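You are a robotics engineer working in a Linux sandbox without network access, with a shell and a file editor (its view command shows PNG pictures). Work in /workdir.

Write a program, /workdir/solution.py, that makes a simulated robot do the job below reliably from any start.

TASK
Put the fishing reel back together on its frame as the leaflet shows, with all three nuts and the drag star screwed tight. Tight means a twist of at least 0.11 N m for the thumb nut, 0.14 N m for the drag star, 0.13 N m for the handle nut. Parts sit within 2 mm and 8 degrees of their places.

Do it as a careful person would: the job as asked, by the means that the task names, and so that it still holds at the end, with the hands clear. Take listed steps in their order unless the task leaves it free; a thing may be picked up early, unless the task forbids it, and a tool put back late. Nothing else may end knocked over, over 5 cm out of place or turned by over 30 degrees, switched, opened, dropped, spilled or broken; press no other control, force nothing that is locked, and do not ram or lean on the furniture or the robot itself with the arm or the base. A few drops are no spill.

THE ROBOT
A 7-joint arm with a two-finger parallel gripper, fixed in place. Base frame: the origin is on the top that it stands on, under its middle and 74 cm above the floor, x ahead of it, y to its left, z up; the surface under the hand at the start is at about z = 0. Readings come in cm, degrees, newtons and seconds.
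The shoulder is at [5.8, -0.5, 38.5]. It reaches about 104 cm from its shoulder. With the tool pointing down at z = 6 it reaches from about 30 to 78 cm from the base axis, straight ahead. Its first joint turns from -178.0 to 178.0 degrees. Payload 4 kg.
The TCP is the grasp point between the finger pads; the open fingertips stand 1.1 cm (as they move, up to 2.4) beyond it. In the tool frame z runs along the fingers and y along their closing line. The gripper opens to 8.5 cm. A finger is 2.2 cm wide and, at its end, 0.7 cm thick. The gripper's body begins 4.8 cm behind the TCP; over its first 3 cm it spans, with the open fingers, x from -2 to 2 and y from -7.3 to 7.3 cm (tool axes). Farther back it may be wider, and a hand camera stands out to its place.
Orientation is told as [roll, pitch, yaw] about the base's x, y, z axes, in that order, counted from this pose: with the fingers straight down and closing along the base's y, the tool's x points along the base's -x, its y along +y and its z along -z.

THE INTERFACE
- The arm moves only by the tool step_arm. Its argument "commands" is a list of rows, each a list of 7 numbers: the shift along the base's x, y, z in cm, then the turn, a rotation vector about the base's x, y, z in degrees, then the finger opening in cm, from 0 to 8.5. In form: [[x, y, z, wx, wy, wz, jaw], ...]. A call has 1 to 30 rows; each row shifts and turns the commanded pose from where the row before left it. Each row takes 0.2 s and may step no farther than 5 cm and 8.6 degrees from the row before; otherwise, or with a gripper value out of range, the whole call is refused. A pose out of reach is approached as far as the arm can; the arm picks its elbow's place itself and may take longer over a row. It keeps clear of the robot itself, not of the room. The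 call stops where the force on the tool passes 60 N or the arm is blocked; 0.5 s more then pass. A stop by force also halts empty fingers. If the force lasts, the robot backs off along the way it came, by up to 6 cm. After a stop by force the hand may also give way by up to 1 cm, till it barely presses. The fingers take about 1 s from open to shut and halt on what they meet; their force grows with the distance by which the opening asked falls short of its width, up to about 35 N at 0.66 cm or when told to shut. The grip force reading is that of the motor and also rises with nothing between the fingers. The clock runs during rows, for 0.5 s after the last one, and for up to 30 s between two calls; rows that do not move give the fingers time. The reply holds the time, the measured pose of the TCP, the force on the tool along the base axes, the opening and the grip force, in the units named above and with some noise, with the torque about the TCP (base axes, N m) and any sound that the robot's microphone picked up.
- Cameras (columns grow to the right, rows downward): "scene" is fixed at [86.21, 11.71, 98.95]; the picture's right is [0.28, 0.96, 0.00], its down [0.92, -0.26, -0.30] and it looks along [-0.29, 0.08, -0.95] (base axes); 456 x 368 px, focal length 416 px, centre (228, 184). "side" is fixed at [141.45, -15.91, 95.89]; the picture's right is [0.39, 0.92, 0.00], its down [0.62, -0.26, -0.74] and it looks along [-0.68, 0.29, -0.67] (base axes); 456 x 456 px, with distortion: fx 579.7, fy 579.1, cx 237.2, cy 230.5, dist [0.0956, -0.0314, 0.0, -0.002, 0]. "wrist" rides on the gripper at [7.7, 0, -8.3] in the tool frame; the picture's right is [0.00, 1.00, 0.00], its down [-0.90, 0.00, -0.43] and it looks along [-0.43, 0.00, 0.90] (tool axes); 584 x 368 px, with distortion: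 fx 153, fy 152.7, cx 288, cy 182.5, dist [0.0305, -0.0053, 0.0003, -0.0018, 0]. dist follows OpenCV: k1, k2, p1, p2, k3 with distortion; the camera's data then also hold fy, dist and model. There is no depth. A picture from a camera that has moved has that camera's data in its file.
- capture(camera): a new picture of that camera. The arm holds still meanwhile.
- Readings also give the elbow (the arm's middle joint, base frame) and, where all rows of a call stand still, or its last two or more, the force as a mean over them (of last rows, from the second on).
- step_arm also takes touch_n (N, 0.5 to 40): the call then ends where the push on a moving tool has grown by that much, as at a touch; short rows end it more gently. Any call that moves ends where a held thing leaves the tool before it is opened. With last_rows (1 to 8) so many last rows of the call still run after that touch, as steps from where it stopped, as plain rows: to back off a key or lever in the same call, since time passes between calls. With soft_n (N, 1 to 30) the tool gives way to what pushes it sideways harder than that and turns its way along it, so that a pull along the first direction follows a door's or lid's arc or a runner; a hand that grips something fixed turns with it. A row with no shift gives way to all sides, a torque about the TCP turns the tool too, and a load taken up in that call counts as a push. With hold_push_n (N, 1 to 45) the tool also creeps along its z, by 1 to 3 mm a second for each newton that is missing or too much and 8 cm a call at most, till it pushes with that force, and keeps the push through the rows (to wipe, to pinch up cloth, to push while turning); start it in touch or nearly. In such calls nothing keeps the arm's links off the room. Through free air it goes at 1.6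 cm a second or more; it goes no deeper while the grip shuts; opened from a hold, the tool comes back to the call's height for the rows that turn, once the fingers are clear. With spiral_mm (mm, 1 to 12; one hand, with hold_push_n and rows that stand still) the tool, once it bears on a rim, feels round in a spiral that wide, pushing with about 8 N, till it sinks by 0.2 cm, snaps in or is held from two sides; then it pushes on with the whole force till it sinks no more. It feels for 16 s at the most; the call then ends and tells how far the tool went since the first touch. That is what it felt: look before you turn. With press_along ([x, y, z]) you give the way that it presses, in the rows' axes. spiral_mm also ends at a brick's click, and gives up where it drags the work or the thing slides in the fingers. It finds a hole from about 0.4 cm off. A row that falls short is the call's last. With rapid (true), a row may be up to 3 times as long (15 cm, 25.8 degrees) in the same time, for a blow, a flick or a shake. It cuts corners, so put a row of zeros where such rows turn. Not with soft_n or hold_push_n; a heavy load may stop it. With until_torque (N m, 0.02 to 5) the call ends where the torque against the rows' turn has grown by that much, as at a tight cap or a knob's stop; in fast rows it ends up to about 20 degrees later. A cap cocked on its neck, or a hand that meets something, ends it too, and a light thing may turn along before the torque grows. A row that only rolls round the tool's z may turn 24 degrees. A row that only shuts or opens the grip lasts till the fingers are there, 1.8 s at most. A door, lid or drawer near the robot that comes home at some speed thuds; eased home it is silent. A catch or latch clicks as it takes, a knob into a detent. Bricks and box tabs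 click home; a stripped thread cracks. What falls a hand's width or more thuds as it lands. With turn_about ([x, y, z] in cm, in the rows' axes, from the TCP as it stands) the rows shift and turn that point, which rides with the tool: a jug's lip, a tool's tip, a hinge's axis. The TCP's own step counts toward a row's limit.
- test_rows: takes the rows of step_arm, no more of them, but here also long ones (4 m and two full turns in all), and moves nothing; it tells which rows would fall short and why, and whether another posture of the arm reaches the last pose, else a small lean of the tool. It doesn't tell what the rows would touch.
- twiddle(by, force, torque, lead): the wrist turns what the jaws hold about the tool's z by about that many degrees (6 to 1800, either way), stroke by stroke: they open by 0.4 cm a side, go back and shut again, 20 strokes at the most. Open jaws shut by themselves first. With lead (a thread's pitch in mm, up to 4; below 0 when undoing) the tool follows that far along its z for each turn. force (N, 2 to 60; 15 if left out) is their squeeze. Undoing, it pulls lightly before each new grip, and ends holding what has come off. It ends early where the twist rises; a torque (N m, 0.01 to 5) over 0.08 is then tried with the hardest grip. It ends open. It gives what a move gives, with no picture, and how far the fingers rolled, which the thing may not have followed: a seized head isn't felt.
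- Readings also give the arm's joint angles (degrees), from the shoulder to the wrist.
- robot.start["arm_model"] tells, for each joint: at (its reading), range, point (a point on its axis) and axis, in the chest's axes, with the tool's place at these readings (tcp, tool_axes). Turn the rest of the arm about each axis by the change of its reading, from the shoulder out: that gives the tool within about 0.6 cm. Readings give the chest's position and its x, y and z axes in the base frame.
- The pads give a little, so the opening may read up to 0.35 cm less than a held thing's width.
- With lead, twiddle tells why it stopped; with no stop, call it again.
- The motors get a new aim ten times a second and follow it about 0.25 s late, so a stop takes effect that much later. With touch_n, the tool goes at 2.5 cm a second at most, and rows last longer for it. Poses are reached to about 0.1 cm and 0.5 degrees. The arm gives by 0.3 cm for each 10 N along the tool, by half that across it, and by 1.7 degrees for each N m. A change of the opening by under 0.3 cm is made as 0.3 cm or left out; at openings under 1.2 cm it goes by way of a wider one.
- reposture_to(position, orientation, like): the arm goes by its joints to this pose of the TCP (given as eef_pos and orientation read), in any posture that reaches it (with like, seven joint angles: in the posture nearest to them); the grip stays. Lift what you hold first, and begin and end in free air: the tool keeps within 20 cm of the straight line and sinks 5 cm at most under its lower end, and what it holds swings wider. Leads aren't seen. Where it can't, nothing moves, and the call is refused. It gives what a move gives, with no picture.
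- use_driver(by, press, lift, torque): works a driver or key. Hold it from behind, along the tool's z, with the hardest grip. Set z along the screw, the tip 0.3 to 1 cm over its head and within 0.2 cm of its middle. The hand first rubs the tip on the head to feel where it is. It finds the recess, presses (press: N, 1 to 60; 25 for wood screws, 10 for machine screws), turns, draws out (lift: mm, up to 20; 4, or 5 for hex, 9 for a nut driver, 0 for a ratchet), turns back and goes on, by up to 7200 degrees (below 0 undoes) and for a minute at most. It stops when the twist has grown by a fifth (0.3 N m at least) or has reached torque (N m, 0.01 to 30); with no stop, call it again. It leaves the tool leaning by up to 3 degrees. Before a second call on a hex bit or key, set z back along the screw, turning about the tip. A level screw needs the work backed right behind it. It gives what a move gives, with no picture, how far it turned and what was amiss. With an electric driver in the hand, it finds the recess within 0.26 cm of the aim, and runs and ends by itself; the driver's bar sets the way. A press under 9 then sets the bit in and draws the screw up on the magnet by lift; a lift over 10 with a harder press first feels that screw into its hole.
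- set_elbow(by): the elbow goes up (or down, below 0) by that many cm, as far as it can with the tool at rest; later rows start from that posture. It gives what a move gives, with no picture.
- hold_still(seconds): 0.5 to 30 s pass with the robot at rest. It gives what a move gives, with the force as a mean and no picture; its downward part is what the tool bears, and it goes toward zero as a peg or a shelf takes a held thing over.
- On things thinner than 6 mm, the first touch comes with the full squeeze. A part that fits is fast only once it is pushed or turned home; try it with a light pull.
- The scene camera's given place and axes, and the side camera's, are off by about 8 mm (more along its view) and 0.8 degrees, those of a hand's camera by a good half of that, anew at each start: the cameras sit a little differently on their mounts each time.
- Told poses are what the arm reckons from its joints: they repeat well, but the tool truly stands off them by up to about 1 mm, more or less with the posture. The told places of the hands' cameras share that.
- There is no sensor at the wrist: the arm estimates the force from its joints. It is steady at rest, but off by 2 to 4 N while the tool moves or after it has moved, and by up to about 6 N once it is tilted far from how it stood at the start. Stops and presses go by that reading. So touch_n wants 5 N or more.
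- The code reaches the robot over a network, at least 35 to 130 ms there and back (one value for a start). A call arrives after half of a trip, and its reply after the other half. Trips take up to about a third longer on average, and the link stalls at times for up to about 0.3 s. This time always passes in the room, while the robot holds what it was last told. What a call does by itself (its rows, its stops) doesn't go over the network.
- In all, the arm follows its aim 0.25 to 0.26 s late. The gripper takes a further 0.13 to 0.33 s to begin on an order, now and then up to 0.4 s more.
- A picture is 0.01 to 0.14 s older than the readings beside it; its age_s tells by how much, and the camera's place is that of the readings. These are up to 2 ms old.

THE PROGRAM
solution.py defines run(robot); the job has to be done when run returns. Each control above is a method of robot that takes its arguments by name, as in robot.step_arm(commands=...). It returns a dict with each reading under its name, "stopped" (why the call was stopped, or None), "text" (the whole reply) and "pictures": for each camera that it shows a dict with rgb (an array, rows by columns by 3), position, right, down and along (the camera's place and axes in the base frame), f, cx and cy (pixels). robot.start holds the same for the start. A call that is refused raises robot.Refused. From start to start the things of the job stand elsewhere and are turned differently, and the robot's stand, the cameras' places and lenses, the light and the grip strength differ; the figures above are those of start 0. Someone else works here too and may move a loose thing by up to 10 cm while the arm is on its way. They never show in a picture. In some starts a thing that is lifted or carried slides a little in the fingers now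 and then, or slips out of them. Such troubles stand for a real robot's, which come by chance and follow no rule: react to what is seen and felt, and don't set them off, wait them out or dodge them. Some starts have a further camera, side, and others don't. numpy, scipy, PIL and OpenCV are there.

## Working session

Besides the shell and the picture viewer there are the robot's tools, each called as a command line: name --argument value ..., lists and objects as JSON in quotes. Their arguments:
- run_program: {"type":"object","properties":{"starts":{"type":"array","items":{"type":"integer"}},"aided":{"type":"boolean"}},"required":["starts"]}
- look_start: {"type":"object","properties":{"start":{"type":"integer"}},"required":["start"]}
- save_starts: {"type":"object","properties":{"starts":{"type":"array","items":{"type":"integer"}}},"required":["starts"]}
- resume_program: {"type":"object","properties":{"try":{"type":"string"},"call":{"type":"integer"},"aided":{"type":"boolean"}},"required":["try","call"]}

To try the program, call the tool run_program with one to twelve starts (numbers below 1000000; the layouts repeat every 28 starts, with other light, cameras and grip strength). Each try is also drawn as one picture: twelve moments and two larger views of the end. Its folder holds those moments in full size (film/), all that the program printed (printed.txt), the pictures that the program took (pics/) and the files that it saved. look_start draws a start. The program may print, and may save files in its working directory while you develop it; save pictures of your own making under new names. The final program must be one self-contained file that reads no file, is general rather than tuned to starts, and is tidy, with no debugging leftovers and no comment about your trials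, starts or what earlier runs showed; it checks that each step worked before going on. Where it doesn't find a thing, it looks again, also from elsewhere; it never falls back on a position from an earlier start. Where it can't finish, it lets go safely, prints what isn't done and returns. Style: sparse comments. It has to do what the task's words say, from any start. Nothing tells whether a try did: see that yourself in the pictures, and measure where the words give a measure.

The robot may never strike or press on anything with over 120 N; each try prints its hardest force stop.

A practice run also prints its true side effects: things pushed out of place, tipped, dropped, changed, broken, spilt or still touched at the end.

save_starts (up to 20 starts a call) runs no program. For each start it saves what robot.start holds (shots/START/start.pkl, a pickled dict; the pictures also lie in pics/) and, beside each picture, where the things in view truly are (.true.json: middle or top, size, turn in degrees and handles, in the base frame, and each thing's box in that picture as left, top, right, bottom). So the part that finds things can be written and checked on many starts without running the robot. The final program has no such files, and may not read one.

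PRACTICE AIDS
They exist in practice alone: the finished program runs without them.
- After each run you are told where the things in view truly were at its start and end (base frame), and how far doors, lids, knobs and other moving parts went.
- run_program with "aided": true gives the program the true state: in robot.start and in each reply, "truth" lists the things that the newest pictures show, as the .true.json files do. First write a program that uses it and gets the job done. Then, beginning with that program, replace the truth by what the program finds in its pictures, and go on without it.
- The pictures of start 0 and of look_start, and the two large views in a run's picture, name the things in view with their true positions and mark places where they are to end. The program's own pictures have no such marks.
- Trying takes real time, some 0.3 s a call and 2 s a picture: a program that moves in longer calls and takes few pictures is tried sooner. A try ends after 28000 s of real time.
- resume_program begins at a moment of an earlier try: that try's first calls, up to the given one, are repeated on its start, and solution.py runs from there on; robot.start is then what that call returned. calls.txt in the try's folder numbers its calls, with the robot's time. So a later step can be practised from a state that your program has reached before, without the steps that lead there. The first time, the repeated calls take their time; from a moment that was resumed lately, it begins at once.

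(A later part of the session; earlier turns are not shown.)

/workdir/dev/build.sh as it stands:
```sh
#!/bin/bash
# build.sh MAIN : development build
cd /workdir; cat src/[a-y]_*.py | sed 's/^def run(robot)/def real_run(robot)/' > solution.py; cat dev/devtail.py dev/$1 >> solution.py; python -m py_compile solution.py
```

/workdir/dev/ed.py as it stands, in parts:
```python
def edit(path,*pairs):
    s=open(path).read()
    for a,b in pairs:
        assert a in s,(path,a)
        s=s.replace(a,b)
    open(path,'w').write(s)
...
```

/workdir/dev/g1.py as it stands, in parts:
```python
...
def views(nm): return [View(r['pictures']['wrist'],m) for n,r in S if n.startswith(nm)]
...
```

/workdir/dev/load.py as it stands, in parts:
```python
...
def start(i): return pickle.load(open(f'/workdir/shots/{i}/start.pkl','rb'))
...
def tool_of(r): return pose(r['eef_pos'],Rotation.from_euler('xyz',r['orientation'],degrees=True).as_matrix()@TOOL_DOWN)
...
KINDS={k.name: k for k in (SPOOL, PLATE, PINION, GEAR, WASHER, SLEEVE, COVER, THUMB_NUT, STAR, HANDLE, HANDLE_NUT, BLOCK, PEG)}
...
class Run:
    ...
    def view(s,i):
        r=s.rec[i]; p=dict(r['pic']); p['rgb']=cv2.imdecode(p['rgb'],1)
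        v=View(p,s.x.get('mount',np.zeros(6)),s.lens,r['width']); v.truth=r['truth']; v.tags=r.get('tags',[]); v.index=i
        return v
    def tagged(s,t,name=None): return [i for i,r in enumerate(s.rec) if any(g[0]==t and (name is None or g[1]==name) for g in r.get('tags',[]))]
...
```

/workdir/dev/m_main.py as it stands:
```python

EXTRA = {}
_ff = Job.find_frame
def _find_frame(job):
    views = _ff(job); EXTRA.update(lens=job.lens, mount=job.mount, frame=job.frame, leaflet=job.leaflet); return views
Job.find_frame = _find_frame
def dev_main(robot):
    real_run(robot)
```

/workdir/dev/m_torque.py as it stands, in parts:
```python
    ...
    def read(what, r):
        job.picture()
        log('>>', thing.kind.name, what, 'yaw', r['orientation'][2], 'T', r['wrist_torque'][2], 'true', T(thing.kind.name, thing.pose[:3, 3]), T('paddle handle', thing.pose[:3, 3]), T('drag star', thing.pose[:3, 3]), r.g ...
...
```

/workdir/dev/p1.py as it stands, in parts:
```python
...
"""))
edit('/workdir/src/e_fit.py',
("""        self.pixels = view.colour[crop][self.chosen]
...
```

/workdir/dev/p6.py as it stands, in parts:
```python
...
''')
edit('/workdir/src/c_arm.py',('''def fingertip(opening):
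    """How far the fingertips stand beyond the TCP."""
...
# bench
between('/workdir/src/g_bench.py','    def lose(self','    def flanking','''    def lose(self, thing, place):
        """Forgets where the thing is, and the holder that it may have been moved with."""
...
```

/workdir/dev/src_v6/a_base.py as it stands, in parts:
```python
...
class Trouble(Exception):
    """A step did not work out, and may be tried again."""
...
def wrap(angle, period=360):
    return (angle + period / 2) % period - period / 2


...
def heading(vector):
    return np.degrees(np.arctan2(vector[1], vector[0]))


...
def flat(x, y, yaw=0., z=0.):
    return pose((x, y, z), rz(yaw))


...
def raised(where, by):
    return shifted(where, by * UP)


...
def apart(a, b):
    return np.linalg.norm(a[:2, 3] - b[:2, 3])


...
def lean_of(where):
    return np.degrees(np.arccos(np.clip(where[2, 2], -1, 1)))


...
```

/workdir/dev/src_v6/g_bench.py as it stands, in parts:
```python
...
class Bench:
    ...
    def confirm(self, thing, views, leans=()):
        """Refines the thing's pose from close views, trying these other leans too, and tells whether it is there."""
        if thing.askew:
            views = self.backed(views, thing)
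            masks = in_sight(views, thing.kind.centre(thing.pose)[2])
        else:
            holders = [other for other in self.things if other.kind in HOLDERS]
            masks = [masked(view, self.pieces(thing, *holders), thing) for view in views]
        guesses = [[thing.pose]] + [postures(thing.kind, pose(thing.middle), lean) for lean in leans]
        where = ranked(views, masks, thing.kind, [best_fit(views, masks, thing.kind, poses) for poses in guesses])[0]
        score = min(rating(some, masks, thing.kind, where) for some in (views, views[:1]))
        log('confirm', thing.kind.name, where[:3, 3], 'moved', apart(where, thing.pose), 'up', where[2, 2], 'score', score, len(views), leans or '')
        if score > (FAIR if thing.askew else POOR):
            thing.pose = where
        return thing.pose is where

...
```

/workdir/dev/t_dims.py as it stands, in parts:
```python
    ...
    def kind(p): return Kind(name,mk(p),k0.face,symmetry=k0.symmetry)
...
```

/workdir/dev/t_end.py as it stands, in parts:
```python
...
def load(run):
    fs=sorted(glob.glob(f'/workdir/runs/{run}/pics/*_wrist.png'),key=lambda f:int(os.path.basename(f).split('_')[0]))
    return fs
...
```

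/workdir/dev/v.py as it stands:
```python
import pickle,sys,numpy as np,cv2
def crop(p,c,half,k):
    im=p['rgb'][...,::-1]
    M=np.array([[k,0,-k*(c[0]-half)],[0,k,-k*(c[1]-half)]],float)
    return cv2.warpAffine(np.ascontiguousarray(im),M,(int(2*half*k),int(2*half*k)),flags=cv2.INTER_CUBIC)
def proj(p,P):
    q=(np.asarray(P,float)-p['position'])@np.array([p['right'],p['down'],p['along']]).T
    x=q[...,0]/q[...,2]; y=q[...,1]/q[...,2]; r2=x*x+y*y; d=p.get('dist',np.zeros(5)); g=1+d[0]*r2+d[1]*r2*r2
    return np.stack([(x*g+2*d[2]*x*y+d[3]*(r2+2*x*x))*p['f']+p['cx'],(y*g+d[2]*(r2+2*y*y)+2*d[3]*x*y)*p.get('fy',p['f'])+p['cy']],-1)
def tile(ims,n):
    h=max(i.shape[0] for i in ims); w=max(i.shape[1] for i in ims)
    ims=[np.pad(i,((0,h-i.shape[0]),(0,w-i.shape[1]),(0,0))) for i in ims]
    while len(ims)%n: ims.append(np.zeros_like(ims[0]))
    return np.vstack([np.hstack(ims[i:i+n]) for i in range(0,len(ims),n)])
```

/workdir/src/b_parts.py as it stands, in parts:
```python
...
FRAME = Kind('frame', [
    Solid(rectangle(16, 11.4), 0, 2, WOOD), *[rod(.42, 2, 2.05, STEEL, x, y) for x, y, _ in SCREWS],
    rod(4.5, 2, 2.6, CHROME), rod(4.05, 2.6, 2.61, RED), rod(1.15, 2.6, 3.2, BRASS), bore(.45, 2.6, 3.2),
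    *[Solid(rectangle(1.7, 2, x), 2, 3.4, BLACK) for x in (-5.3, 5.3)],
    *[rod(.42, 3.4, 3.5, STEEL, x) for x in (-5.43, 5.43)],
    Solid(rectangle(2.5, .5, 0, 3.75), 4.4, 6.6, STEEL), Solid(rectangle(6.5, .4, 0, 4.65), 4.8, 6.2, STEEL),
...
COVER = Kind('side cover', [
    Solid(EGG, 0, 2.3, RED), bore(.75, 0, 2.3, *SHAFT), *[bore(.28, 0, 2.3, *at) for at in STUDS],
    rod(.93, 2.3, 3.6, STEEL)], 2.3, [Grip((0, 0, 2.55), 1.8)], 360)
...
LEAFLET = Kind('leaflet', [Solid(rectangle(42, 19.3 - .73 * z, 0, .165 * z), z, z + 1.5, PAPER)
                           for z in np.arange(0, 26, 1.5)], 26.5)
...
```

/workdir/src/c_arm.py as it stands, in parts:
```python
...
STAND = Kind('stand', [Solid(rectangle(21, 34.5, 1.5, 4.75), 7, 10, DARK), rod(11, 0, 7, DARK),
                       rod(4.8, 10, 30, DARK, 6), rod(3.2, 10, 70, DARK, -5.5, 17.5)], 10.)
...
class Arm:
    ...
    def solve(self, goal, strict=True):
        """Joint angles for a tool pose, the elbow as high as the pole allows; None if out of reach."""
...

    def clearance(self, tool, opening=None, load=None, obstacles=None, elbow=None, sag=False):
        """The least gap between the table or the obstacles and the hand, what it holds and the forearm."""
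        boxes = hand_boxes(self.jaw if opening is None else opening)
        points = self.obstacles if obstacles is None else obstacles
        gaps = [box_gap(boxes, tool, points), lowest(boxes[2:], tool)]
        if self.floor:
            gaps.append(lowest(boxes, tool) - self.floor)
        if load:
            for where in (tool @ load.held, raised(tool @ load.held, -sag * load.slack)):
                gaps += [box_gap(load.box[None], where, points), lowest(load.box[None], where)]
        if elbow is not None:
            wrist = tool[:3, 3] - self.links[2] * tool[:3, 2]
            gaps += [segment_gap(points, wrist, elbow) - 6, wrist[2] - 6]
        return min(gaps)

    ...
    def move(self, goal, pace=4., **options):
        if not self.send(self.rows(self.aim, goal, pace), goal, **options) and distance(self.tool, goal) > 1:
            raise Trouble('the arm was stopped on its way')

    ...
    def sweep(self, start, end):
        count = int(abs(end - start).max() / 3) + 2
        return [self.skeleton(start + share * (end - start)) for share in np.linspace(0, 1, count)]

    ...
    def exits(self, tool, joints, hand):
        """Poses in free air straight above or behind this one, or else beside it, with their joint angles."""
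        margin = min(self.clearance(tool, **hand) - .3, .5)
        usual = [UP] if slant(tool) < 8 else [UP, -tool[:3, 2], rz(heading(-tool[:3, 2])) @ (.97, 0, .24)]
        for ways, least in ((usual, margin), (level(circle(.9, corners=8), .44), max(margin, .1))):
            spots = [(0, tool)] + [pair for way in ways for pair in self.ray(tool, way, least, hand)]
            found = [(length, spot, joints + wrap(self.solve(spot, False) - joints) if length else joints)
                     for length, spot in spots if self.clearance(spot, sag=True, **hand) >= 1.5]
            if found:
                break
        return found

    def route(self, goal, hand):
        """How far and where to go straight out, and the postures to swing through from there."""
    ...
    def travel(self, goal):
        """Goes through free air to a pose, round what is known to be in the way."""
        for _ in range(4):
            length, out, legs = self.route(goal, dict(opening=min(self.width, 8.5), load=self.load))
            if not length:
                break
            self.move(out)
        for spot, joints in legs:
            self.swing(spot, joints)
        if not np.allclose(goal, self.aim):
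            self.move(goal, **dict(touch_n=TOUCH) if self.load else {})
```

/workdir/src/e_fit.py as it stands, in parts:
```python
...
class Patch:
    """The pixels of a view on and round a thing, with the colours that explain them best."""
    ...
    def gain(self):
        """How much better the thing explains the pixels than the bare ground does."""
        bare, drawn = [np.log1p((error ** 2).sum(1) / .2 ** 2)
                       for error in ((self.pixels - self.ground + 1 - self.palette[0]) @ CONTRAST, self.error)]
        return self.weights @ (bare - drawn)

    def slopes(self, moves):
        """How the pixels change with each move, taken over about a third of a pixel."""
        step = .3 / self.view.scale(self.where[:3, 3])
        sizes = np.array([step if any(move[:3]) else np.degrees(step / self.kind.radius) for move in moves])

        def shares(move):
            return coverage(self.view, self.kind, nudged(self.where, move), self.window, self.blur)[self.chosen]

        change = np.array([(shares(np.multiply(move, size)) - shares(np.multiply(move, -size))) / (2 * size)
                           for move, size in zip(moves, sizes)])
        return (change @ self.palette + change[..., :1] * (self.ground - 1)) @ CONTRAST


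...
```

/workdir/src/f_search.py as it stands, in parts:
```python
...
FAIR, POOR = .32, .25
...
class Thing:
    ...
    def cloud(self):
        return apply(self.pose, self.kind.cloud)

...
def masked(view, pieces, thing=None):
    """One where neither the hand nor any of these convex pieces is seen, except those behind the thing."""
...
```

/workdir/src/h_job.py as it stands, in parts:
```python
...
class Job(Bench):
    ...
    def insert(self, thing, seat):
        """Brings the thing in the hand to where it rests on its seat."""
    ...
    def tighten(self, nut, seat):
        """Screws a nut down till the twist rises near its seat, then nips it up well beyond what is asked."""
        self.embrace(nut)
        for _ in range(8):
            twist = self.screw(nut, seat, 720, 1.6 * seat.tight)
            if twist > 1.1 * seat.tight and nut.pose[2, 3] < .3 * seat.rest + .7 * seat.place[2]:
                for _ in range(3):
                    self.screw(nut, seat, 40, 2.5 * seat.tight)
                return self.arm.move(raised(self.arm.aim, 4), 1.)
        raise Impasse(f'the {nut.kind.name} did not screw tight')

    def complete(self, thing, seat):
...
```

```bash
cd /workdir; grep -n -A32 'SHOVE' runs/030_start216/log.txt | cut -c1-300; cat dev/t_216.py; cat dev/t_repo.py | head -40
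```

```text
239:[443s #208 p50 r918] SHOVE thumb nut [41.58 39.61  0.  ] 1.022 [ 7.73 -2.07  0.  ] 24.0
240-[458s #209 p50 r934]    . step 1  p [31.01, 47.72, 11.17] o [0.0, 0.0, 170.3] F [-2.3, -1.0, -0.9] w 0.0 g 33.9 q [63, 51, 1, 87, -1, 43, -71] ['mean force: [-2.35, -1.06, -0.72]']
241-[464s #210 p50 r941]    . repo 0  p [38.7, 37.76, 10.98] o [-0.1, 23.9, -105.1] F [-2.0, -1.0, -1.5] w 0.0 g 34.2 q [39, 44, -3, 118, 84, -11, -52] 
242-[464s #211 p50 r943]    . step 1  p [38.77, 37.74, 7.96] o [-0.1, 23.9, -105.1] F [-3.0, -1.5, -1.1] w 0.0 g 34.3 q [44, 48, 5, 118, 71, -18, -40] 
243-[465s #212 p50 r944]    . step 1  p [38.73, 37.92, 7.49] o [-0.1, 23.9, -105.1] F [-2.1, -0.9, -0.5] w 0.0 g 33.9 q [45, 49, 6, 117, 70, -18, -39] 
244-[466s #213 p50 r945]    . step 1  p [38.85, 37.89, 7.49] o [0.0, 23.9, -105.1] F [-2.9, -0.7, -0.6] w 0.0 g 33.4 q [45, 49, 6, 117, 70, -18, -39] 
245-[467s #214 p50 r946]    . step 1  p [38.72, 37.9, 7.49] o [-0.1, 23.9, -105.1] F [-2.6, -1.1, -1.3] w 0.0 g 33.9 q [45, 49, 6, 118, 70, -18, -39] 
246-[468s #215 p50 r947]    . step 1  p [38.87, 37.9, 7.47] o [-0.1, 24.4, -104.6] F [-2.0, -0.1, -2.2] w 0.0 g 34.2 q [45, 49, 6, 118, 69, -19, -38] 
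247-[470s #216 p50 r950]    . step 4 {'touch_n': 8.0} p [39.3, 39.5, 3.84] o [0.3, 24.3, -104.4] F [-1.4, -1.8, -1.6] w 0.0 g 33.9 q [48, 55, 8, 114, 62, -22, -33] 
248-[474s #217 p50 r954]    . step 9 {'touch_n': 8.0} p [47.31, 37.3, 3.83] o [0.3, 24.3, -104.5] F [-2.7, -0.6, -0.9] w 0.0 g 33.8 q [36, 56, 4, 104, 91, -19, -53] 
249-[476s #218 p50 r956]    . step 5  p [46.44, 35.89, 7.5] o [0.4, 24.3, -104.4] F [-2.4, -1.8, -1.2] w 0.0 g 33.6 q [36, 51, 5, 108, 96, -20, -57] 
250-[476s #218 p50 r956] TROUBLE there is no way to take hold of the thumb nut
251-[476s #218 p50 r956] SEEK thumb nut [49.31 37.54  0.  ] 27
252-[477s #219 p50 r958]    . step 2  p [46.41, 35.81, 13.53] o [0.3, 24.3, -104.5] F [-1.3, -1.4, -1.7] w 0.0 g 32.9 q [41, 43, 13, 108, 110, -26, -74] 
253-[479s #220 p50 r960]    . step 1  p [46.48, 35.86, 16.48] o [0.4, 24.3, -104.4] F [-2.5, -1.3, -1.7] w 0.0 g 34.1 q [44, 40, 17, 108, 116, -30, -80] 
254-[480s #221 p50 r962]    . step 1  p [46.5, 35.82, 19.52] o [0.4, 24.4, -104.5] F [-2.1, -1.6, -2.6] w 0.0 g 34.1 q [46, 37, 20, 107, 121, -34, -86] 
255-[481s #222 p50 r964]    . step 1  p [46.45, 35.91, 22.54] o [0.4, 24.3, -104.4] F [-1.3, -1.4, -1.6] w 0.0 g 33.6 q [49, 34, 24, 105, 125, -37, -92] 
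256-[487s #223 p50 r972]    . repo 0  p [68.61, 37.15, 29.33] o [47.2, 7.0, -80.3] F [-1.4, 0.0, -3.1] w 0.0 g 34.1 q [45, 40, 12, 91, 61, 10, 1] 
257-[490s #224 p50 r976]    . repo 0  p [65.05, 34.01, 28.21] o [31.2, -9.6, -74.2] F [-1.0, -0.6, -3.2] w 0.04 g 0.5 q [41, 40, 5, 80, 28, 36, 51] ['stops so far: 1, the hardest at 72 N', 'stopped: the force on the tool passed its limit at 72 N (the readings are from after the stop); the commanded 
258-[491s #225 p50 r978]    . step 3  p [65.06, 34.1, 31.47] o [31.2, -9.5, -74.1] F [-0.6, -0.9, -2.6] w 0.0 g 0.1 q [40, 38, 3, 78, 27, 40, 53] ['stops so far: 1, the hardest at 72 N']
259-[495s #226 p50 r983]    . repo 0  p [48.73, 37.09, 18.65] o [0.1, -0.1, -138.8] F [-1.5, -1.2, -1.1] w 0.0 g 0.1 q [41, 47, 0, 78, 0, 56, 0] ['stops so far: 1, the hardest at 72 N']
260-[501s #228 p51 r990]    . repo 0  p [48.81, 38.1, 18.69] o [-0.1, -0.1, 130.9] F [0.7, -0.7, -0.3] w 0.0 g 0.1 q [43, 47, 2, 76, -2, 57, -89] ['stops so far: 1, the hardest at 72 N']
261-[501s #229 p52 r992] found thumb nut [34.55 41.9   0.4 ] -109.075 0.669
262-[508s #230 p52 r1000]    . repo 0  p [29.77, 35.68, 11.17] o [0.0, 0.0, -123.6] F [-0.2, -0.1, -0.5] w 0.0 g 0.0 q [56, 42, 0, 110, 1, 28, 0] ['stops so far: 1, the hardest at 72 N']
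263-[510s #232 p53 r1003]    . repo 0  p [22.24, 40.68, 11.17] o [0.1, 0.0, -123.6] F [-1.1, -1.1, -0.2] w 0.0 g 0.1 q [68, 42, 0, 108, 0, 29, -12] ['stops so far: 1, the hardest at 72 N']
264-[510s #233 p54 r1004] stray thumb nut [34.44 42.08  1.5 ] 0.468
265-[510s #233 p54 r1004] stray thumb nut [36.04 40.48  0.7 ] 0.098
266-[510s #233 p54 r1011] fallen thumb nut [34.44 42.08  1.5 ] (array([34.47, 42.11,  0.72]), 0, 507) (array([34.47, 42.11,  0.72]), 0, 506) (array([34.47, 42.13,  0.71]), 1, 502) 0
267-[510s #233 p54 r1011] confirm thumb nut [34.47 42.11  0.  ] moved 0.0 up 1.0 score 0.605 2 
268-[510s #233 p54 r1012] confirm spool block [41.64 43.93  0.  ] moved 0.303 up 1.0 score 0.501 1 
269-[510s #233 p54 r1014] grasp thumb nut direct True tilt 0.0 0.0 opening 2.84 of 12 r 50.83
270-[522s #234 p54 r1025]    . step 1  p [22.28, 40.65, 11.18] o [0.0, 0.0, -123.6] F [-0.7, -0.9, -0.2] w 2.88 g 0.0 q [68, 42, 0, 108, 0, 29, -12] ['mean force: [-0.67, -1.0, -0.14]', 'stops so far: 1, the hardest at 72 N']
271-[525s #235 p54 r1029]    . repo 0  p [34.48, 42.09, 7.01] o [-0.2, 0.0, -95.3] F [-2.0, -0.5, 0.0] w 2.88 g 0.1 q [55, 53, -1, 94, 1, 34, 28] ['stops so far: 1, the hardest at 72 N']
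exec(open('/workdir/dev/load.py').read())
R=Run('030_start216'); ims=[]
for i in (43,44,45,46,47,48):
    v=R.view(i); im,f=zoom(v,v.project(np.array((37.5,38.5,.5))),80,2.6)
    for p,c in (((37.47,37.21,.7),(0,255,0)),((34.47,42.11,.7),(0,255,255)),((41.58,39.6,1.8),(0,0,255))): cv2.circle(im,tuple(f(v.project(np.array(p))).round().astype(int).tolist()),22,c,1)
    ims.append(im)
cv2.imwrite('pics/m.png',tile(ims,3))
print(R.x['leaflet'])
exec(open('/workdir/dev/load.py').read())
arm=Arm(Fake(0)); n=0; rows=[]
def bulge(a,b):
    P=np.array([t[:3,3] for _,_,t in arm.sweep(a,b)])
    return max(segment_gap(p[None],P[0],P[-1]+1e-6) for p in P), min(P[0,2],P[-1,2])-P[:,2].min()
for f in sorted(sum([glob.glob(f'/workdir/runs/{r}_*/log.txt') for r in sys.argv[1:]],[])):
    prev=None
    for l in open(f):
        if 'REFUSED' in l: print(f[14:26],'REFUSED'); continue
        m=re.search(r"#(\d+) .* \. (\w+) .* p (\[.*?\]) o (\[.*?\]) .* q (\[.*?\])",l)
        if not m: continue
        p,o,q=map(eval,m.groups()[2:]); q=np.array(q,float)
        if m[2]=='repo' and prev is not None:
            n+=1; s=arm.solve(tool_of(dict(eef_pos=p,orientation=o)),False)
            b=bulge(prev,q); rows.append(b)
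            if s is not None and abs(s-q).max()>25: print(f[14:26],m[1],'from',prev,'got',q,'like',s.round(),'bulge',np.round(b,1),np.round(bulge(prev,s),1))
        prev=q
R=np.array(rows); print(n,np.percentile(R,[50,90,99,99.9,100],axis=0), (R[:,0]>14).sum(), (R[:,1]>3.5).sum())
```

```bash
cd /workdir; export OMP_NUM_THREADS=1; cat dev/ed.py; cat dev/m_drop2.py; python - <<'E'
import pickle
s=pickle.load(open('shots/0/start.pkl','rb')); print(s['arm_model']['range'])
E
ls runs/026_start28 runs/027_start29 | head -30
```

```text
def edit(path,*pairs):
    s=open(path).read()
    for a,b in pairs:
        assert a in s,(path,a)
        s=s.replace(a,b)
    open(path,'w').write(s)
def between(path,a,b,new):
    s=open(path).read(); i=s.index(a); j=s.index(b,i) if b else len(s)
    open(path,'w').write(s[:i]+new+s[j:])

EXTRA = {}
def T(name, near):
    ts = [t for t in _TRUTH if t['name'] == name]
    return min(ts, key=lambda t: np.linalg.norm(np.subtract(t['centre'], near))) if ts else None
def dev_main(robot):
    job = Job(robot); arm = job.arm; job.prepare()
    EXTRA.update(lens=job.lens, mount=job.mount, frame=job.frame, leaflet=job.leaflet, drops=[])
    rng = np.random.default_rng(int(abs(job.frame[0, 3]) * 1000) + SEED)
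    st = dict(inject=False, intact=True)
    real_travel = arm.travel
    def travel(goal):
        if not (st['inject'] and arm.load and goal[2, 3] > 12 and apart(goal, job.frame) < 9): return real_travel(goal)
        st['inject'] = False
        length, out, legs = arm.route(goal, dict(opening=min(arm.width, 8.5), load=arm.load))
        rows = arm.rows(arm.aim, out, 3.) if length else []; joints = arm.solve(out, False); at = out
        for spot, end in legs:
            path = [at] + [tool for _, _, tool in arm.sweep(joints, end)[1:-1]] + [spot]
            rows += [row for a, b in zip(path, path[1:]) for row in arm.rows(a, b, 2.5)]; at, joints = spot, end
        rows += arm.rows(at, goal, 2.5)
        lengths = np.cumsum([np.linalg.norm(r[:3]) for r in rows]); k = int(np.searchsorted(lengths, rng.uniform(0, lengths[-1])))
        rows = rows[:k + 3]
        for row in rows[max(0, k - 1):]: row[6] = min(8.5, arm.width + .6)
        rows += [[0, 0, 0, 0, 0, 0, rows[-1][6]]] * 2
        load = arm.load; arm.load = None
        for first in range(0, len(rows), 30): arm.note(robot.step_arm(commands=rows[first:first + 30]))
        arm.aim = arm.tool; thing = st['thing']; here = arm.tool[:3, 3].copy()
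        # record views of where it truly is
        known = [(t.kind.name, t.pose, t.fitted) for t in job.things]; n0 = len(_REC)
        arm.grip(3.); job.picture(); ts = [t for t in _TRUTH if t['name'] == thing.kind.name and not any(o.kind is thing.kind and o.pose is not None and apart(o.pose, pose(t['centre'])) < .4 for o in job.things)]
        t = ts[0] if ts else None; back_to = arm.aim
        if t is not None and t['centre'][2] > -1:
            c = np.array(t['centre']); local = apply(inverse(job.frame), c)
            log('DROP', thing.kind.name, 'share', k / len(lengths), 'from', apply(inverse(job.frame), here), 'at', local, 'z', c[2], 'tilt', t['tilt'], 'away', np.linalg.norm((c - here)[:2]), 'intact', st['intact'])
        else: log('DROP', thing.kind.name, 'unseen', 'from', apply(inverse(job.frame), here))
        EXTRA['drops'].append(dict(name=thing.kind.name, known=known, first=n0, here=here, truth=t))
        raise Slip(here)
    arm.travel = travel
    first = int(rng.integers(0, 5)) * (rng.random() < .6)
    for n, (thing, seat) in enumerate(zip(job.things, SEATS)):
        st.update(inject=seat.kind in (WASHER, THUMB_NUT, HANDLE_NUT, PINION), thing=thing); t0 = _NOW[0]; count = len(EXTRA['drops'])
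        if seat.kind is STAR:
            thing.last_seen = thing.middle
            if int(job.frame[1, 3] * 1000) % 4: thing.facing = (0, 0, -1); log('FORCED FLIP')
        if seat.tight and seat.kind is not STAR: seat = replace(seat, tight=0.)
        if not st['intact']:
            real_insert = Job.insert
            def insert(thing, seat):
                if st['inject']: return real_insert(job, thing, seat)
                job.set_down(thing); raise StopIteration
            job.insert = insert; seat = replace(seat, tight=0.)
        try:
            job.complete(thing, seat); result = 'OK'
        except StopIteration: result = 'OK-held'
        except Impasse as e:
            result = 'FAIL ' + str(e); st['intact'] = st['intact'] and seat.kind in (THUMB_NUT, PINION, WASHER); job.withdraw(thing)
            if len(EXTRA['drops']) > count:
                arm.floor = SAFE_HEIGHT; d = EXTRA['drops'][-1]; d['close'] = len(_REC)
                t = d['truth'] or next((t for r in _REC[::-1][:25] for t in r['truth'] or [] if t['name'] == thing.kind.name), None)
                if t is not None and t['centre'][2] > -1:
                    for turn in (90, 0, -90):
                        with suppress(Trouble, robot.Refused):
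                            b = arm.bearing(np.array(t['centre'])); job.look(np.array(t['centre']) + rz(b + turn) @ (5, 0, 0), 19, b + turn)
                    t = T(thing.kind.name, t['centre']); log('LEFT', t)
                arm.floor = 0.
            thing.pose = None; thing.kind = replace(thing.kind, grips=()); job.things.remove(thing); job.things.insert(n, Thing(SCREW, pose((0, 0, 0))))
        if len(EXTRA['drops']) > count: EXTRA['drops'][-1].update(result=result, last=len(_REC))
        if seat.kind is STAR: job.picture(); log('STAR END', T('drag star', job.frame[:3, 3]))
        log('RESULT', seat.kind.name, result, 'dt', _NOW[0] - t0)
    print('done')
SEED = 1
[[-175.0, 175.0], [-126.0, 126.0], [-175.0, 175.0], [2.0, 145.0], [-175.0, 175.0], [-117.0, 117.0], [-175.0, 175.0]]
runs/026_start28:
calls.txt
film
film.png
log.txt
pics
printed.txt
rec.pkl
solution.py

runs/027_start29:
calls.txt
film
film.png
log.txt
pics
printed.txt
rec.pkl
solution.py
```

```bash
cd /workdir; export OMP_NUM_THREADS=1; cat > dev/t_pres2.py <<'E'
exec(open('/workdir/dev/load.py').read())
def log(*a): pass
def presence(v,k,w,m=None):
    p=Patch(v,k,w,m,ring=3); return p.gain()/max(p.weights@(1-p.shares[:,0]),1.)
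rows=[]
for run in sys.argv[1:]:
    try: R=Run(run)
    except Exception as e: print(run,e); continue
    fr=R.x['frame']; fp=Thing(FRAME,fr).pieces
    for i in R.tagged('pre'):
        g=[g for g in R.rec[i]['tags'] if g[0]=='pre'][0]; k=KINDS[g[1]]; w=g[2]
        j=max(j for j in R.tagged('look',g[1]) if j<i); v,u=R.view(j),R.view(i)
        got=i+1<len(R.rec) and any(t[0]=='hand' for t in R.rec[i+1].get('tags',[]))
        m,mu=masked(v,fp,Thing(k,w)),masked(u,fp,Thing(k,w))
        rows.append((round(float(presence(v,k,w,m)),2),round(float(presence(u,k,w,mu)),2),k.name,round(lean_of(w)),round(float(Thing(k,w).cloud[:,2].min()),1),got,run,i))
rows.sort(key=lambda r:min(r[:2]))
print(len(rows))
for r in rows[:40]: print(r)
E
python dev/t_pres2.py $(ls runs | grep -E '^(026|027|030)_')
```

```text
696
(2.47, 0.0, 'main gear', 0, 3.0, False, '026_start44', 58)
(0.16, 0.0, 'thumb nut', 54, 0.4, False, '026_start46', 289)
(1.02, 0.0, 'drag washer', 0, 2.0, False, '027_start33', 88)
(1.83, 0.0, 'pinion', 0, 2.0, True, '027_start37', 41)
(0.0, 0.02, 'thumb nut', 48, 0.0, False, '030_start216', 47)
(0.2, 0.01, 'thumb nut', 48, 0.2, False, '026_start46', 297)
(0.97, 0.01, 'thumb nut', 0, 0.0, False, '030_start209', 44)
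(1.41, 0.01, 'thumb nut', 0, 0.0, False, '030_start216', 44)
(0.93, 0.03, 'drag star', 0, 4.1, True, '026_start44', 340)
(0.04, 0.11, 'line spool', 19, 5.9, False, '026_start32', 39)
(1.44, 0.04, 'line spool', 0, 0.0, False, '026_start44', 16)
(0.37, 0.04, 'drag washer', 0, 1.9, True, '027_start29', 79)
(0.63, 0.07, 'thumb nut', 48, 0.0, False, '026_start40', 243)
(1.86, 0.07, 'pinion', 0, 0.0, False, '030_start218', 30)
(1.77, 0.08, 'pinion', 0, 0.0, False, '026_start30', 118)
(0.13, 0.36, 'line spool', 0, 0.0, False, '026_start32', 29)
(0.14, 0.97, 'thumb nut', 48, 3.4, False, '026_start36', 130)
(0.29, 0.17, 'thumb nut', 48, 0.0, False, '026_start40', 246)
(1.18, 0.2, 'thumb nut', 90, 0.0, True, '026_start28', 159)
(0.2, 0.29, 'thumb nut', 61, 0.5, False, '026_start46', 293)
(0.2, 0.27, 'thumb nut', 61, 0.4, False, '026_start46', 301)
(0.21, 0.28, 'thumb nut', 60, 0.5, False, '026_start46', 285)
(0.21, 0.87, 'thumb nut', 48, 0.0, False, '027_start37', 108)
(0.22, 0.56, 'drag star', 0, 0.0, True, '026_start28', 180)
(0.66, 0.22, 'paddle handle', 81, 0.9, False, '026_start40', 312)
(1.75, 0.24, 'thumb nut', 90, 0.0, True, '027_start35', 100)
(0.25, 0.46, 'drag star', 104, 0.0, False, '027_start39', 157)
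(0.26, 0.9, 'drag star', 0, 0.0, True, '026_start32', 172)
(0.28, 0.72, 'drag star', 0, 0.0, True, '026_start32', 176)
(0.74, 0.28, 'thumb nut', 0, 0.0, True, '026_start34', 208)
(1.52, 0.28, 'thumb nut', 27, 0.1, True, '027_start35', 92)
(0.28, 0.53, 'drag star', 0, 0.0, True, '030_start210', 52)
(1.11, 0.28, 'drag sleeve', 103, -1.0, False, '030_start219', 42)
(0.29, 0.58, 'thumb nut', 48, 0.0, False, '026_start38', 137)
(0.29, 0.55, 'thumb nut', 0, 0.0, False, '026_start46', 277)
(0.31, 0.73, 'drag star', 0, 0.0, True, '027_start43', 111)
(0.32, 0.73, 'drag star', 0, 0.0, True, '026_start42', 123)
(0.32, 0.45, 'thumb nut', 48, 0.0, False, '026_start46', 281)
(0.33, 0.7, 'drag star', 0, 0.0, True, '027_start29', 140)
(0.33, 1.09, 'drag star', 180, -0.0, True, '027_start33', 254)
```

```bash
cd /workdir; export OMP_NUM_THREADS=1; cp -r src dev/src_v7; python - <<'E'
import sys; sys.path.insert(0,'dev')
from ed import *
edit('src/c_arm.py',
('''    def clearance(self, tool, opening=None''','''    def continued(self, joints, tool):
        """The joint angles that these turn into as the tool goes straight to a pose nearby."""
        usual = self.solve(tool, strict=False)
        wrist_over = usual * (1, 1, 1, 1, 1, -1, 1) + (0, 0, 0, 0, 180, 0, 180)
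        return joints + min(wrap(usual - joints), wrap(wrist_over - joints), key=np.linalg.norm)

    def clearance(self, tool, opening=None'''),
('''joints + wrap(self.solve(spot, False) - joints) if length else joints)''','''self.continued(joints, spot) if length else joints)'''),
('''        for _ in range(4):
            length, out, legs = self.route(goal, dict(opening=min(self.width, 8.5), load=self.load))
            if not length:
                break
            self.move(out)
''','''        for _ in range(8):
            length, out, legs = self.route(goal, dict(opening=min(self.width, 8.5), load=self.load))
            if not length:
                break
            self.move(out)
        else:
            raise Trouble('no clear way for the arm')
'''))
edit('src/e_fit.py',
('''    def slopes(self, moves):''','''    def presence(self):
        """The gain for each pixel that the thing covers: near zero where there is only bare ground."""
        return self.gain() / max(self.weights @ (1 - self.shares[:, 0]), 1.)

    def slopes(self, moves):'''))
edit('src/g_bench.py',
('''        log('confirm', thing.kind.name, where[:3, 3], 'moved', apart(where, thing.pose), 'up', where[2, 2], 'score', score, len(views), leans or '')
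        if score > (FAIR if thing.askew else POOR):
''','''        shows = Patch(views[0], thing.kind, where, masks[0], ring=3).presence() > .1
        log('confirm', thing.kind.name, where[:3, 3], 'moved', apart(where, thing.pose), 'up', where[2, 2], 'score', score, len(views), leans or '', 'pres', Patch(views[0], thing.kind, where, masks[0], ring=3).presence(), 'askew' * thing.askew)
        if score > FAIR if thing.askew else score > POOR and shows:
'''))
E
cat > dev/t_216b.py <<'E'
exec(open('/workdir/dev/load.py').read())
R=Run('030_start216')
class F: start=R.start
arm=Arm(F)
fr=R.x['frame']
arm.obstacles=np.vstack([STAND.cloud,Thing(FRAME,fr).cloud,Thing(LEAFLET,R.x['leaflet']).cloud,Thing(COVER,fr@flat(0,0,0,8.9)).cloud])
arm.floor=9
goal=tool_of(dict(eef_pos=[48.73, 37.09, 18.65],orientation=[0,0,-138.8]))
for p,q in (([46.44, 35.89, 7.5],[36, 51, 5, 108, 96, -20, -57]),([46.41, 35.81, 13.53],[41, 43, 13, 108, 110, -26, -74]),([46.48, 35.86, 16.48],[44, 40, 17, 108, 116, -30, -80]),([46.45, 35.91, 22.54],[49, 34, 24, 105, 125, -37, -92])):
    arm.aim=arm.tool=tool_of(dict(eef_pos=p,orientation=[.4,24.3,-104.4])); arm.joints=np.array(q,float)
    print(q,arm.solve(arm.aim,False).round(),arm.continued(arm.joints,raised(arm.aim,3)).round())
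    try:
        l,o,legs=arm.route(goal,dict(opening=0,load=None)); print('  ',l,o[:3,3],[(s[:3,3],j.round()) for s,j in legs])
    except Trouble as e: print('  ',e)
E
python dev/t_216b.py; grep -n 'repo' runs/030_start216/log.txt | sed -n '/#21[0-9]\|#22[0-9]/p' | cut -c1-200; grep -n '^22[0-9]' runs/030_start216/calls.txt | cut -c1-300
```

```text
[36, 51, 5, 108, 96, -20, -57] [ 33.  51.  -0. 108. -81.  16. 121.] [ 33.  47.   0. 108. 111. -17. -71.]
   15 [46.44 35.89 22.5 ] [(array([48.73, 37.09, 27.65]), array([41., 41., -0., 71.,  0., 68.,  0.]))]
[41, 43, 13, 108, 110, -26, -74] [ 32.  43.  -0. 108. -58.  19.  97.] [ 32.  39.   0. 108. 131. -22. -93.]
   9 [46.41 35.81 22.53] [(array([48.73, 37.09, 27.65]), array([41., 41., -0., 71.,  0., 68.,  0.]))]
[44, 40, 17, 108, 116, -30, -80] [ 32.  39.  -0. 107. -49.  22.  87.] [  32.   36.    0.  106.  139.  -25. -101.]
   6 [46.48 35.86 22.48] [(array([48.73, 37.09, 27.65]), array([41., 41., -0., 71.,  0., 68.,  0.]))]
[49, 34, 24, 105, 125, -37, -92] [ 33.  33.   0. 105. -35.  29.  72.] [  33.   30.    0.  103.  149.  -33. -113.]
   0 [46.45 35.91 22.54] [(array([48.73, 37.09, 27.65]), array([41., 41., -0., 71.,  0., 68.,  0.]))]
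241:[464s #210 p50 r941]    . repo 0  p [38.7, 37.76, 10.98] o [-0.1, 23.9, -105.1] F [-2.0, -1.0, -1.5] w 0.0 g 34.2 q [39, 44, -3, 118, 84, -11, -52] 
256:[487s #223 p50 r972]    . repo 0  p [68.61, 37.15, 29.33] o [47.2, 7.0, -80.3] F [-1.4, 0.0, -3.1] w 0.0 g 34.1 q [45, 40, 12, 91, 61, 10, 1] 
257:[490s #224 p50 r976]    . repo 0  p [65.05, 34.01, 28.21] o [31.2, -9.6, -74.2] F [-1.0, -0.6, -3.2] w 0.04 g 0.5 q [41, 40, 5, 80, 28, 36, 51] ['stops so far: 1, the hardest at 72 N', 'stopped: t
259:[495s #226 p50 r983]    . repo 0  p [48.73, 37.09, 18.65] o [0.1, -0.1, -138.8] F [-1.5, -1.2, -1.1] w 0.0 g 0.1 q [41, 47, 0, 78, 0, 56, 0] ['stops so far: 1, the hardest at 72 N']
260:[501s #228 p51 r990]    . repo 0  p [48.81, 38.1, 18.69] o [-0.1, -0.1, 130.9] F [0.7, -0.7, -0.3] w 0.0 g 0.1 q [43, 47, 2, 76, -2, 57, -89] ['stops so far: 1, the hardest at 72 N']
220:220 478.6 s step_arm
221:221 479.8 s step_arm
222:222 481.1 s step_arm
223:223 486.6 s reposture_to
224:224 490.0 s reposture_to
225:225 491.3 s step_arm
226:226 495.2 s reposture_to
227:227 495.3 s capture
228:228 501.0 s reposture_to
229:229 501.1 s capture
```

```bash
cd /workdir; export OMP_NUM_THREADS=1; cat >> dev/t_216b.py <<'E'
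print('leaflet',R.x['leaflet'][:3,3],heading(R.x['leaflet'][:3,0]))
a=np.array([49, 34, 24, 105, 125, -37, -92.]); m=np.array([45, 40, 12, 91, 61, 10, 1.]); s=np.array([41, 40, 5, 80, 28, 36, 51.])
for u,v in ((a,m),(m,s)):
    print([round(float(arm.clearance(t,opening=0,elbow=e)),1) for e,_,t in arm.sweep(u,v)][::2])
goal=tool_of(dict(eef_pos=[48.73, 37.09, 18.65],orientation=[0,0,-48.8]))
for p,q in (([46.44, 35.89, 7.5],[36, 51, 5, 108, 96, -20, -57]),([46.41, 35.81, 13.53],[41, 43, 13, 108, 110, -26, -74]),([46.48, 35.86, 16.48],[44, 40, 17, 108, 116, -30, -80]),([46.45, 35.91, 22.54],[49, 34, 24, 105, 125, -37, -92])):
    arm.aim=arm.tool=tool_of(dict(eef_pos=p,orientation=[.4,24.3,-104.4])); arm.joints=np.array(q,float)
    try:
        l,o,legs=arm.route(goal,dict(opening=0,load=None)); print('  ',l,o[:3,3],[(s[:3,3],j.round()) for s,j in legs])
    except Trouble as e: print('  ',e)
E
python dev/t_216b.py | tail -8
```

```text
   0 [46.45 35.91 22.54] [(array([48.73, 37.09, 27.65]), array([41., 41., -0., 71.,  0., 68.,  0.]))]
leaflet [63.506 37.482  0.   ] -79.8413611772504
[9.0, 9.0, 9.0, 9.0, 8.0, 6.6, 5.4, 4.1, 3.0, 2.1, 1.4, 0.9, 0.8, 1.0, 1.2, 1.2, 1.0]
[1.0, 1.5, 1.7, 1.7, 1.4, 0.9, 0.4, 0.2, 0.5]
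   15 [46.44 35.89 22.5 ] [(array([48.73, 37.09, 27.65]), array([41., 41., -0., 71.,  0., 68., 90.]))]
   9 [46.41 35.81 22.53] [(array([48.73, 37.09, 27.65]), array([41., 41., -0., 71.,  0., 68., 90.]))]
   6 [46.48 35.86 22.48] [(array([48.73, 37.09, 27.65]), array([41., 41., -0., 71.,  0., 68., 90.]))]
   0 [46.45 35.91 22.54] [(array([48.73, 37.09, 27.65]), array([41., 41., -0., 71.,  0., 68., 90.]))]
```

```bash
cd /workdir; export OMP_NUM_THREADS=1; dev/build.sh m_main.py; cat dev/t_end3.py
```

```text
import sys
args=sys.argv[1:]; __name__='x'
exec(open('/workdir/dev/t_end.py').read())
TRUE={196:(0,.05),197:(0,.05),198:(0,-.05),199:(.1,-.05),200:(.02,-.08),201:(0,-.05),202:(-.04,.04),203:(-.2,-.05),204:(.2,-.05),205:(0,0),206:(.09,.13),207:(0,.15)}
ims=[]; cal=pickle.load(open('dev/cal28.pkl','rb')) if os.path.exists('dev/cal28.pkl') else {}
def variant(top,r=.9):
    return Kind('h',[HANDLE.solids[0],HANDLE.solids[1],*[rod(r,.45,top,BLACK,x) for x in (-4.75,4.75)]],.8,symmetry=180)
for run in args:
    fs=load(run)
    if run not in cal: cal[run]=calib(fs); pickle.dump(cal,open('dev/cal28.pkl','wb'))
    mount,fr=cal[run]
    vs=[View(pic(f),mount,LENS,3) for f in fs[-3:]]
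    P={'nutL':(THUMB_NUT,(*STUDS[0],11.3)),'nutR':(THUMB_NUT,(*STUDS[1],11.3)),'hnut':(HANDLE_NUT,(*SHAFT,14.4))}
    things=[Thing(FRAME,fr),Thing(COVER,fr@pose((0,0,8.9))),Thing(STAR,fr@pose((*SHAFT,13)))]+[Thing(kk,fr@pose(q)) for m,(kk,q) in P.items() if q[2]<13]
    bs=[v.against(things) for v in vs]
    masks=[masked(v,[apply(fr@pose((*SHAFT,14.4)),HANDLE_NUT.ends)]) for v in vs]
    p=np.array((0,-2.75,13.9)); out=[]
    for k,views,ms,moves in ((HANDLE,vs,None,SLIDES+TURN+RISE),(HANDLE,bs,masks,SLIDES+TURN+RISE),(variant(3.15),bs,masks,SLIDES+TURN+RISE),(variant(3.15),vs,None,SLIDES+TURN)):
        w=fit(views,k,fr@pose(p),moves,(1.5,1.2,1)+(BLUR,)*6,ms)
        out.append(((inverse(fr)@w)[:3,3]-p).round(2))
    print(run[-3:],TRUE[int(run[-3:])],*out,flush=True)
    for v in vs[:2]:
        im,f=zoom(v,v.project(apply(fr,(0,-2.7,15))),75,2.1); 
        w=fr@pose(p)
        for so in HANDLE.solids: poly(im,f(v.project(apply(w,level(so.outline,so.top)))))
        ims.append(im)
cv2.imwrite('pics/m.png',tile(ims[12:24],4))
```

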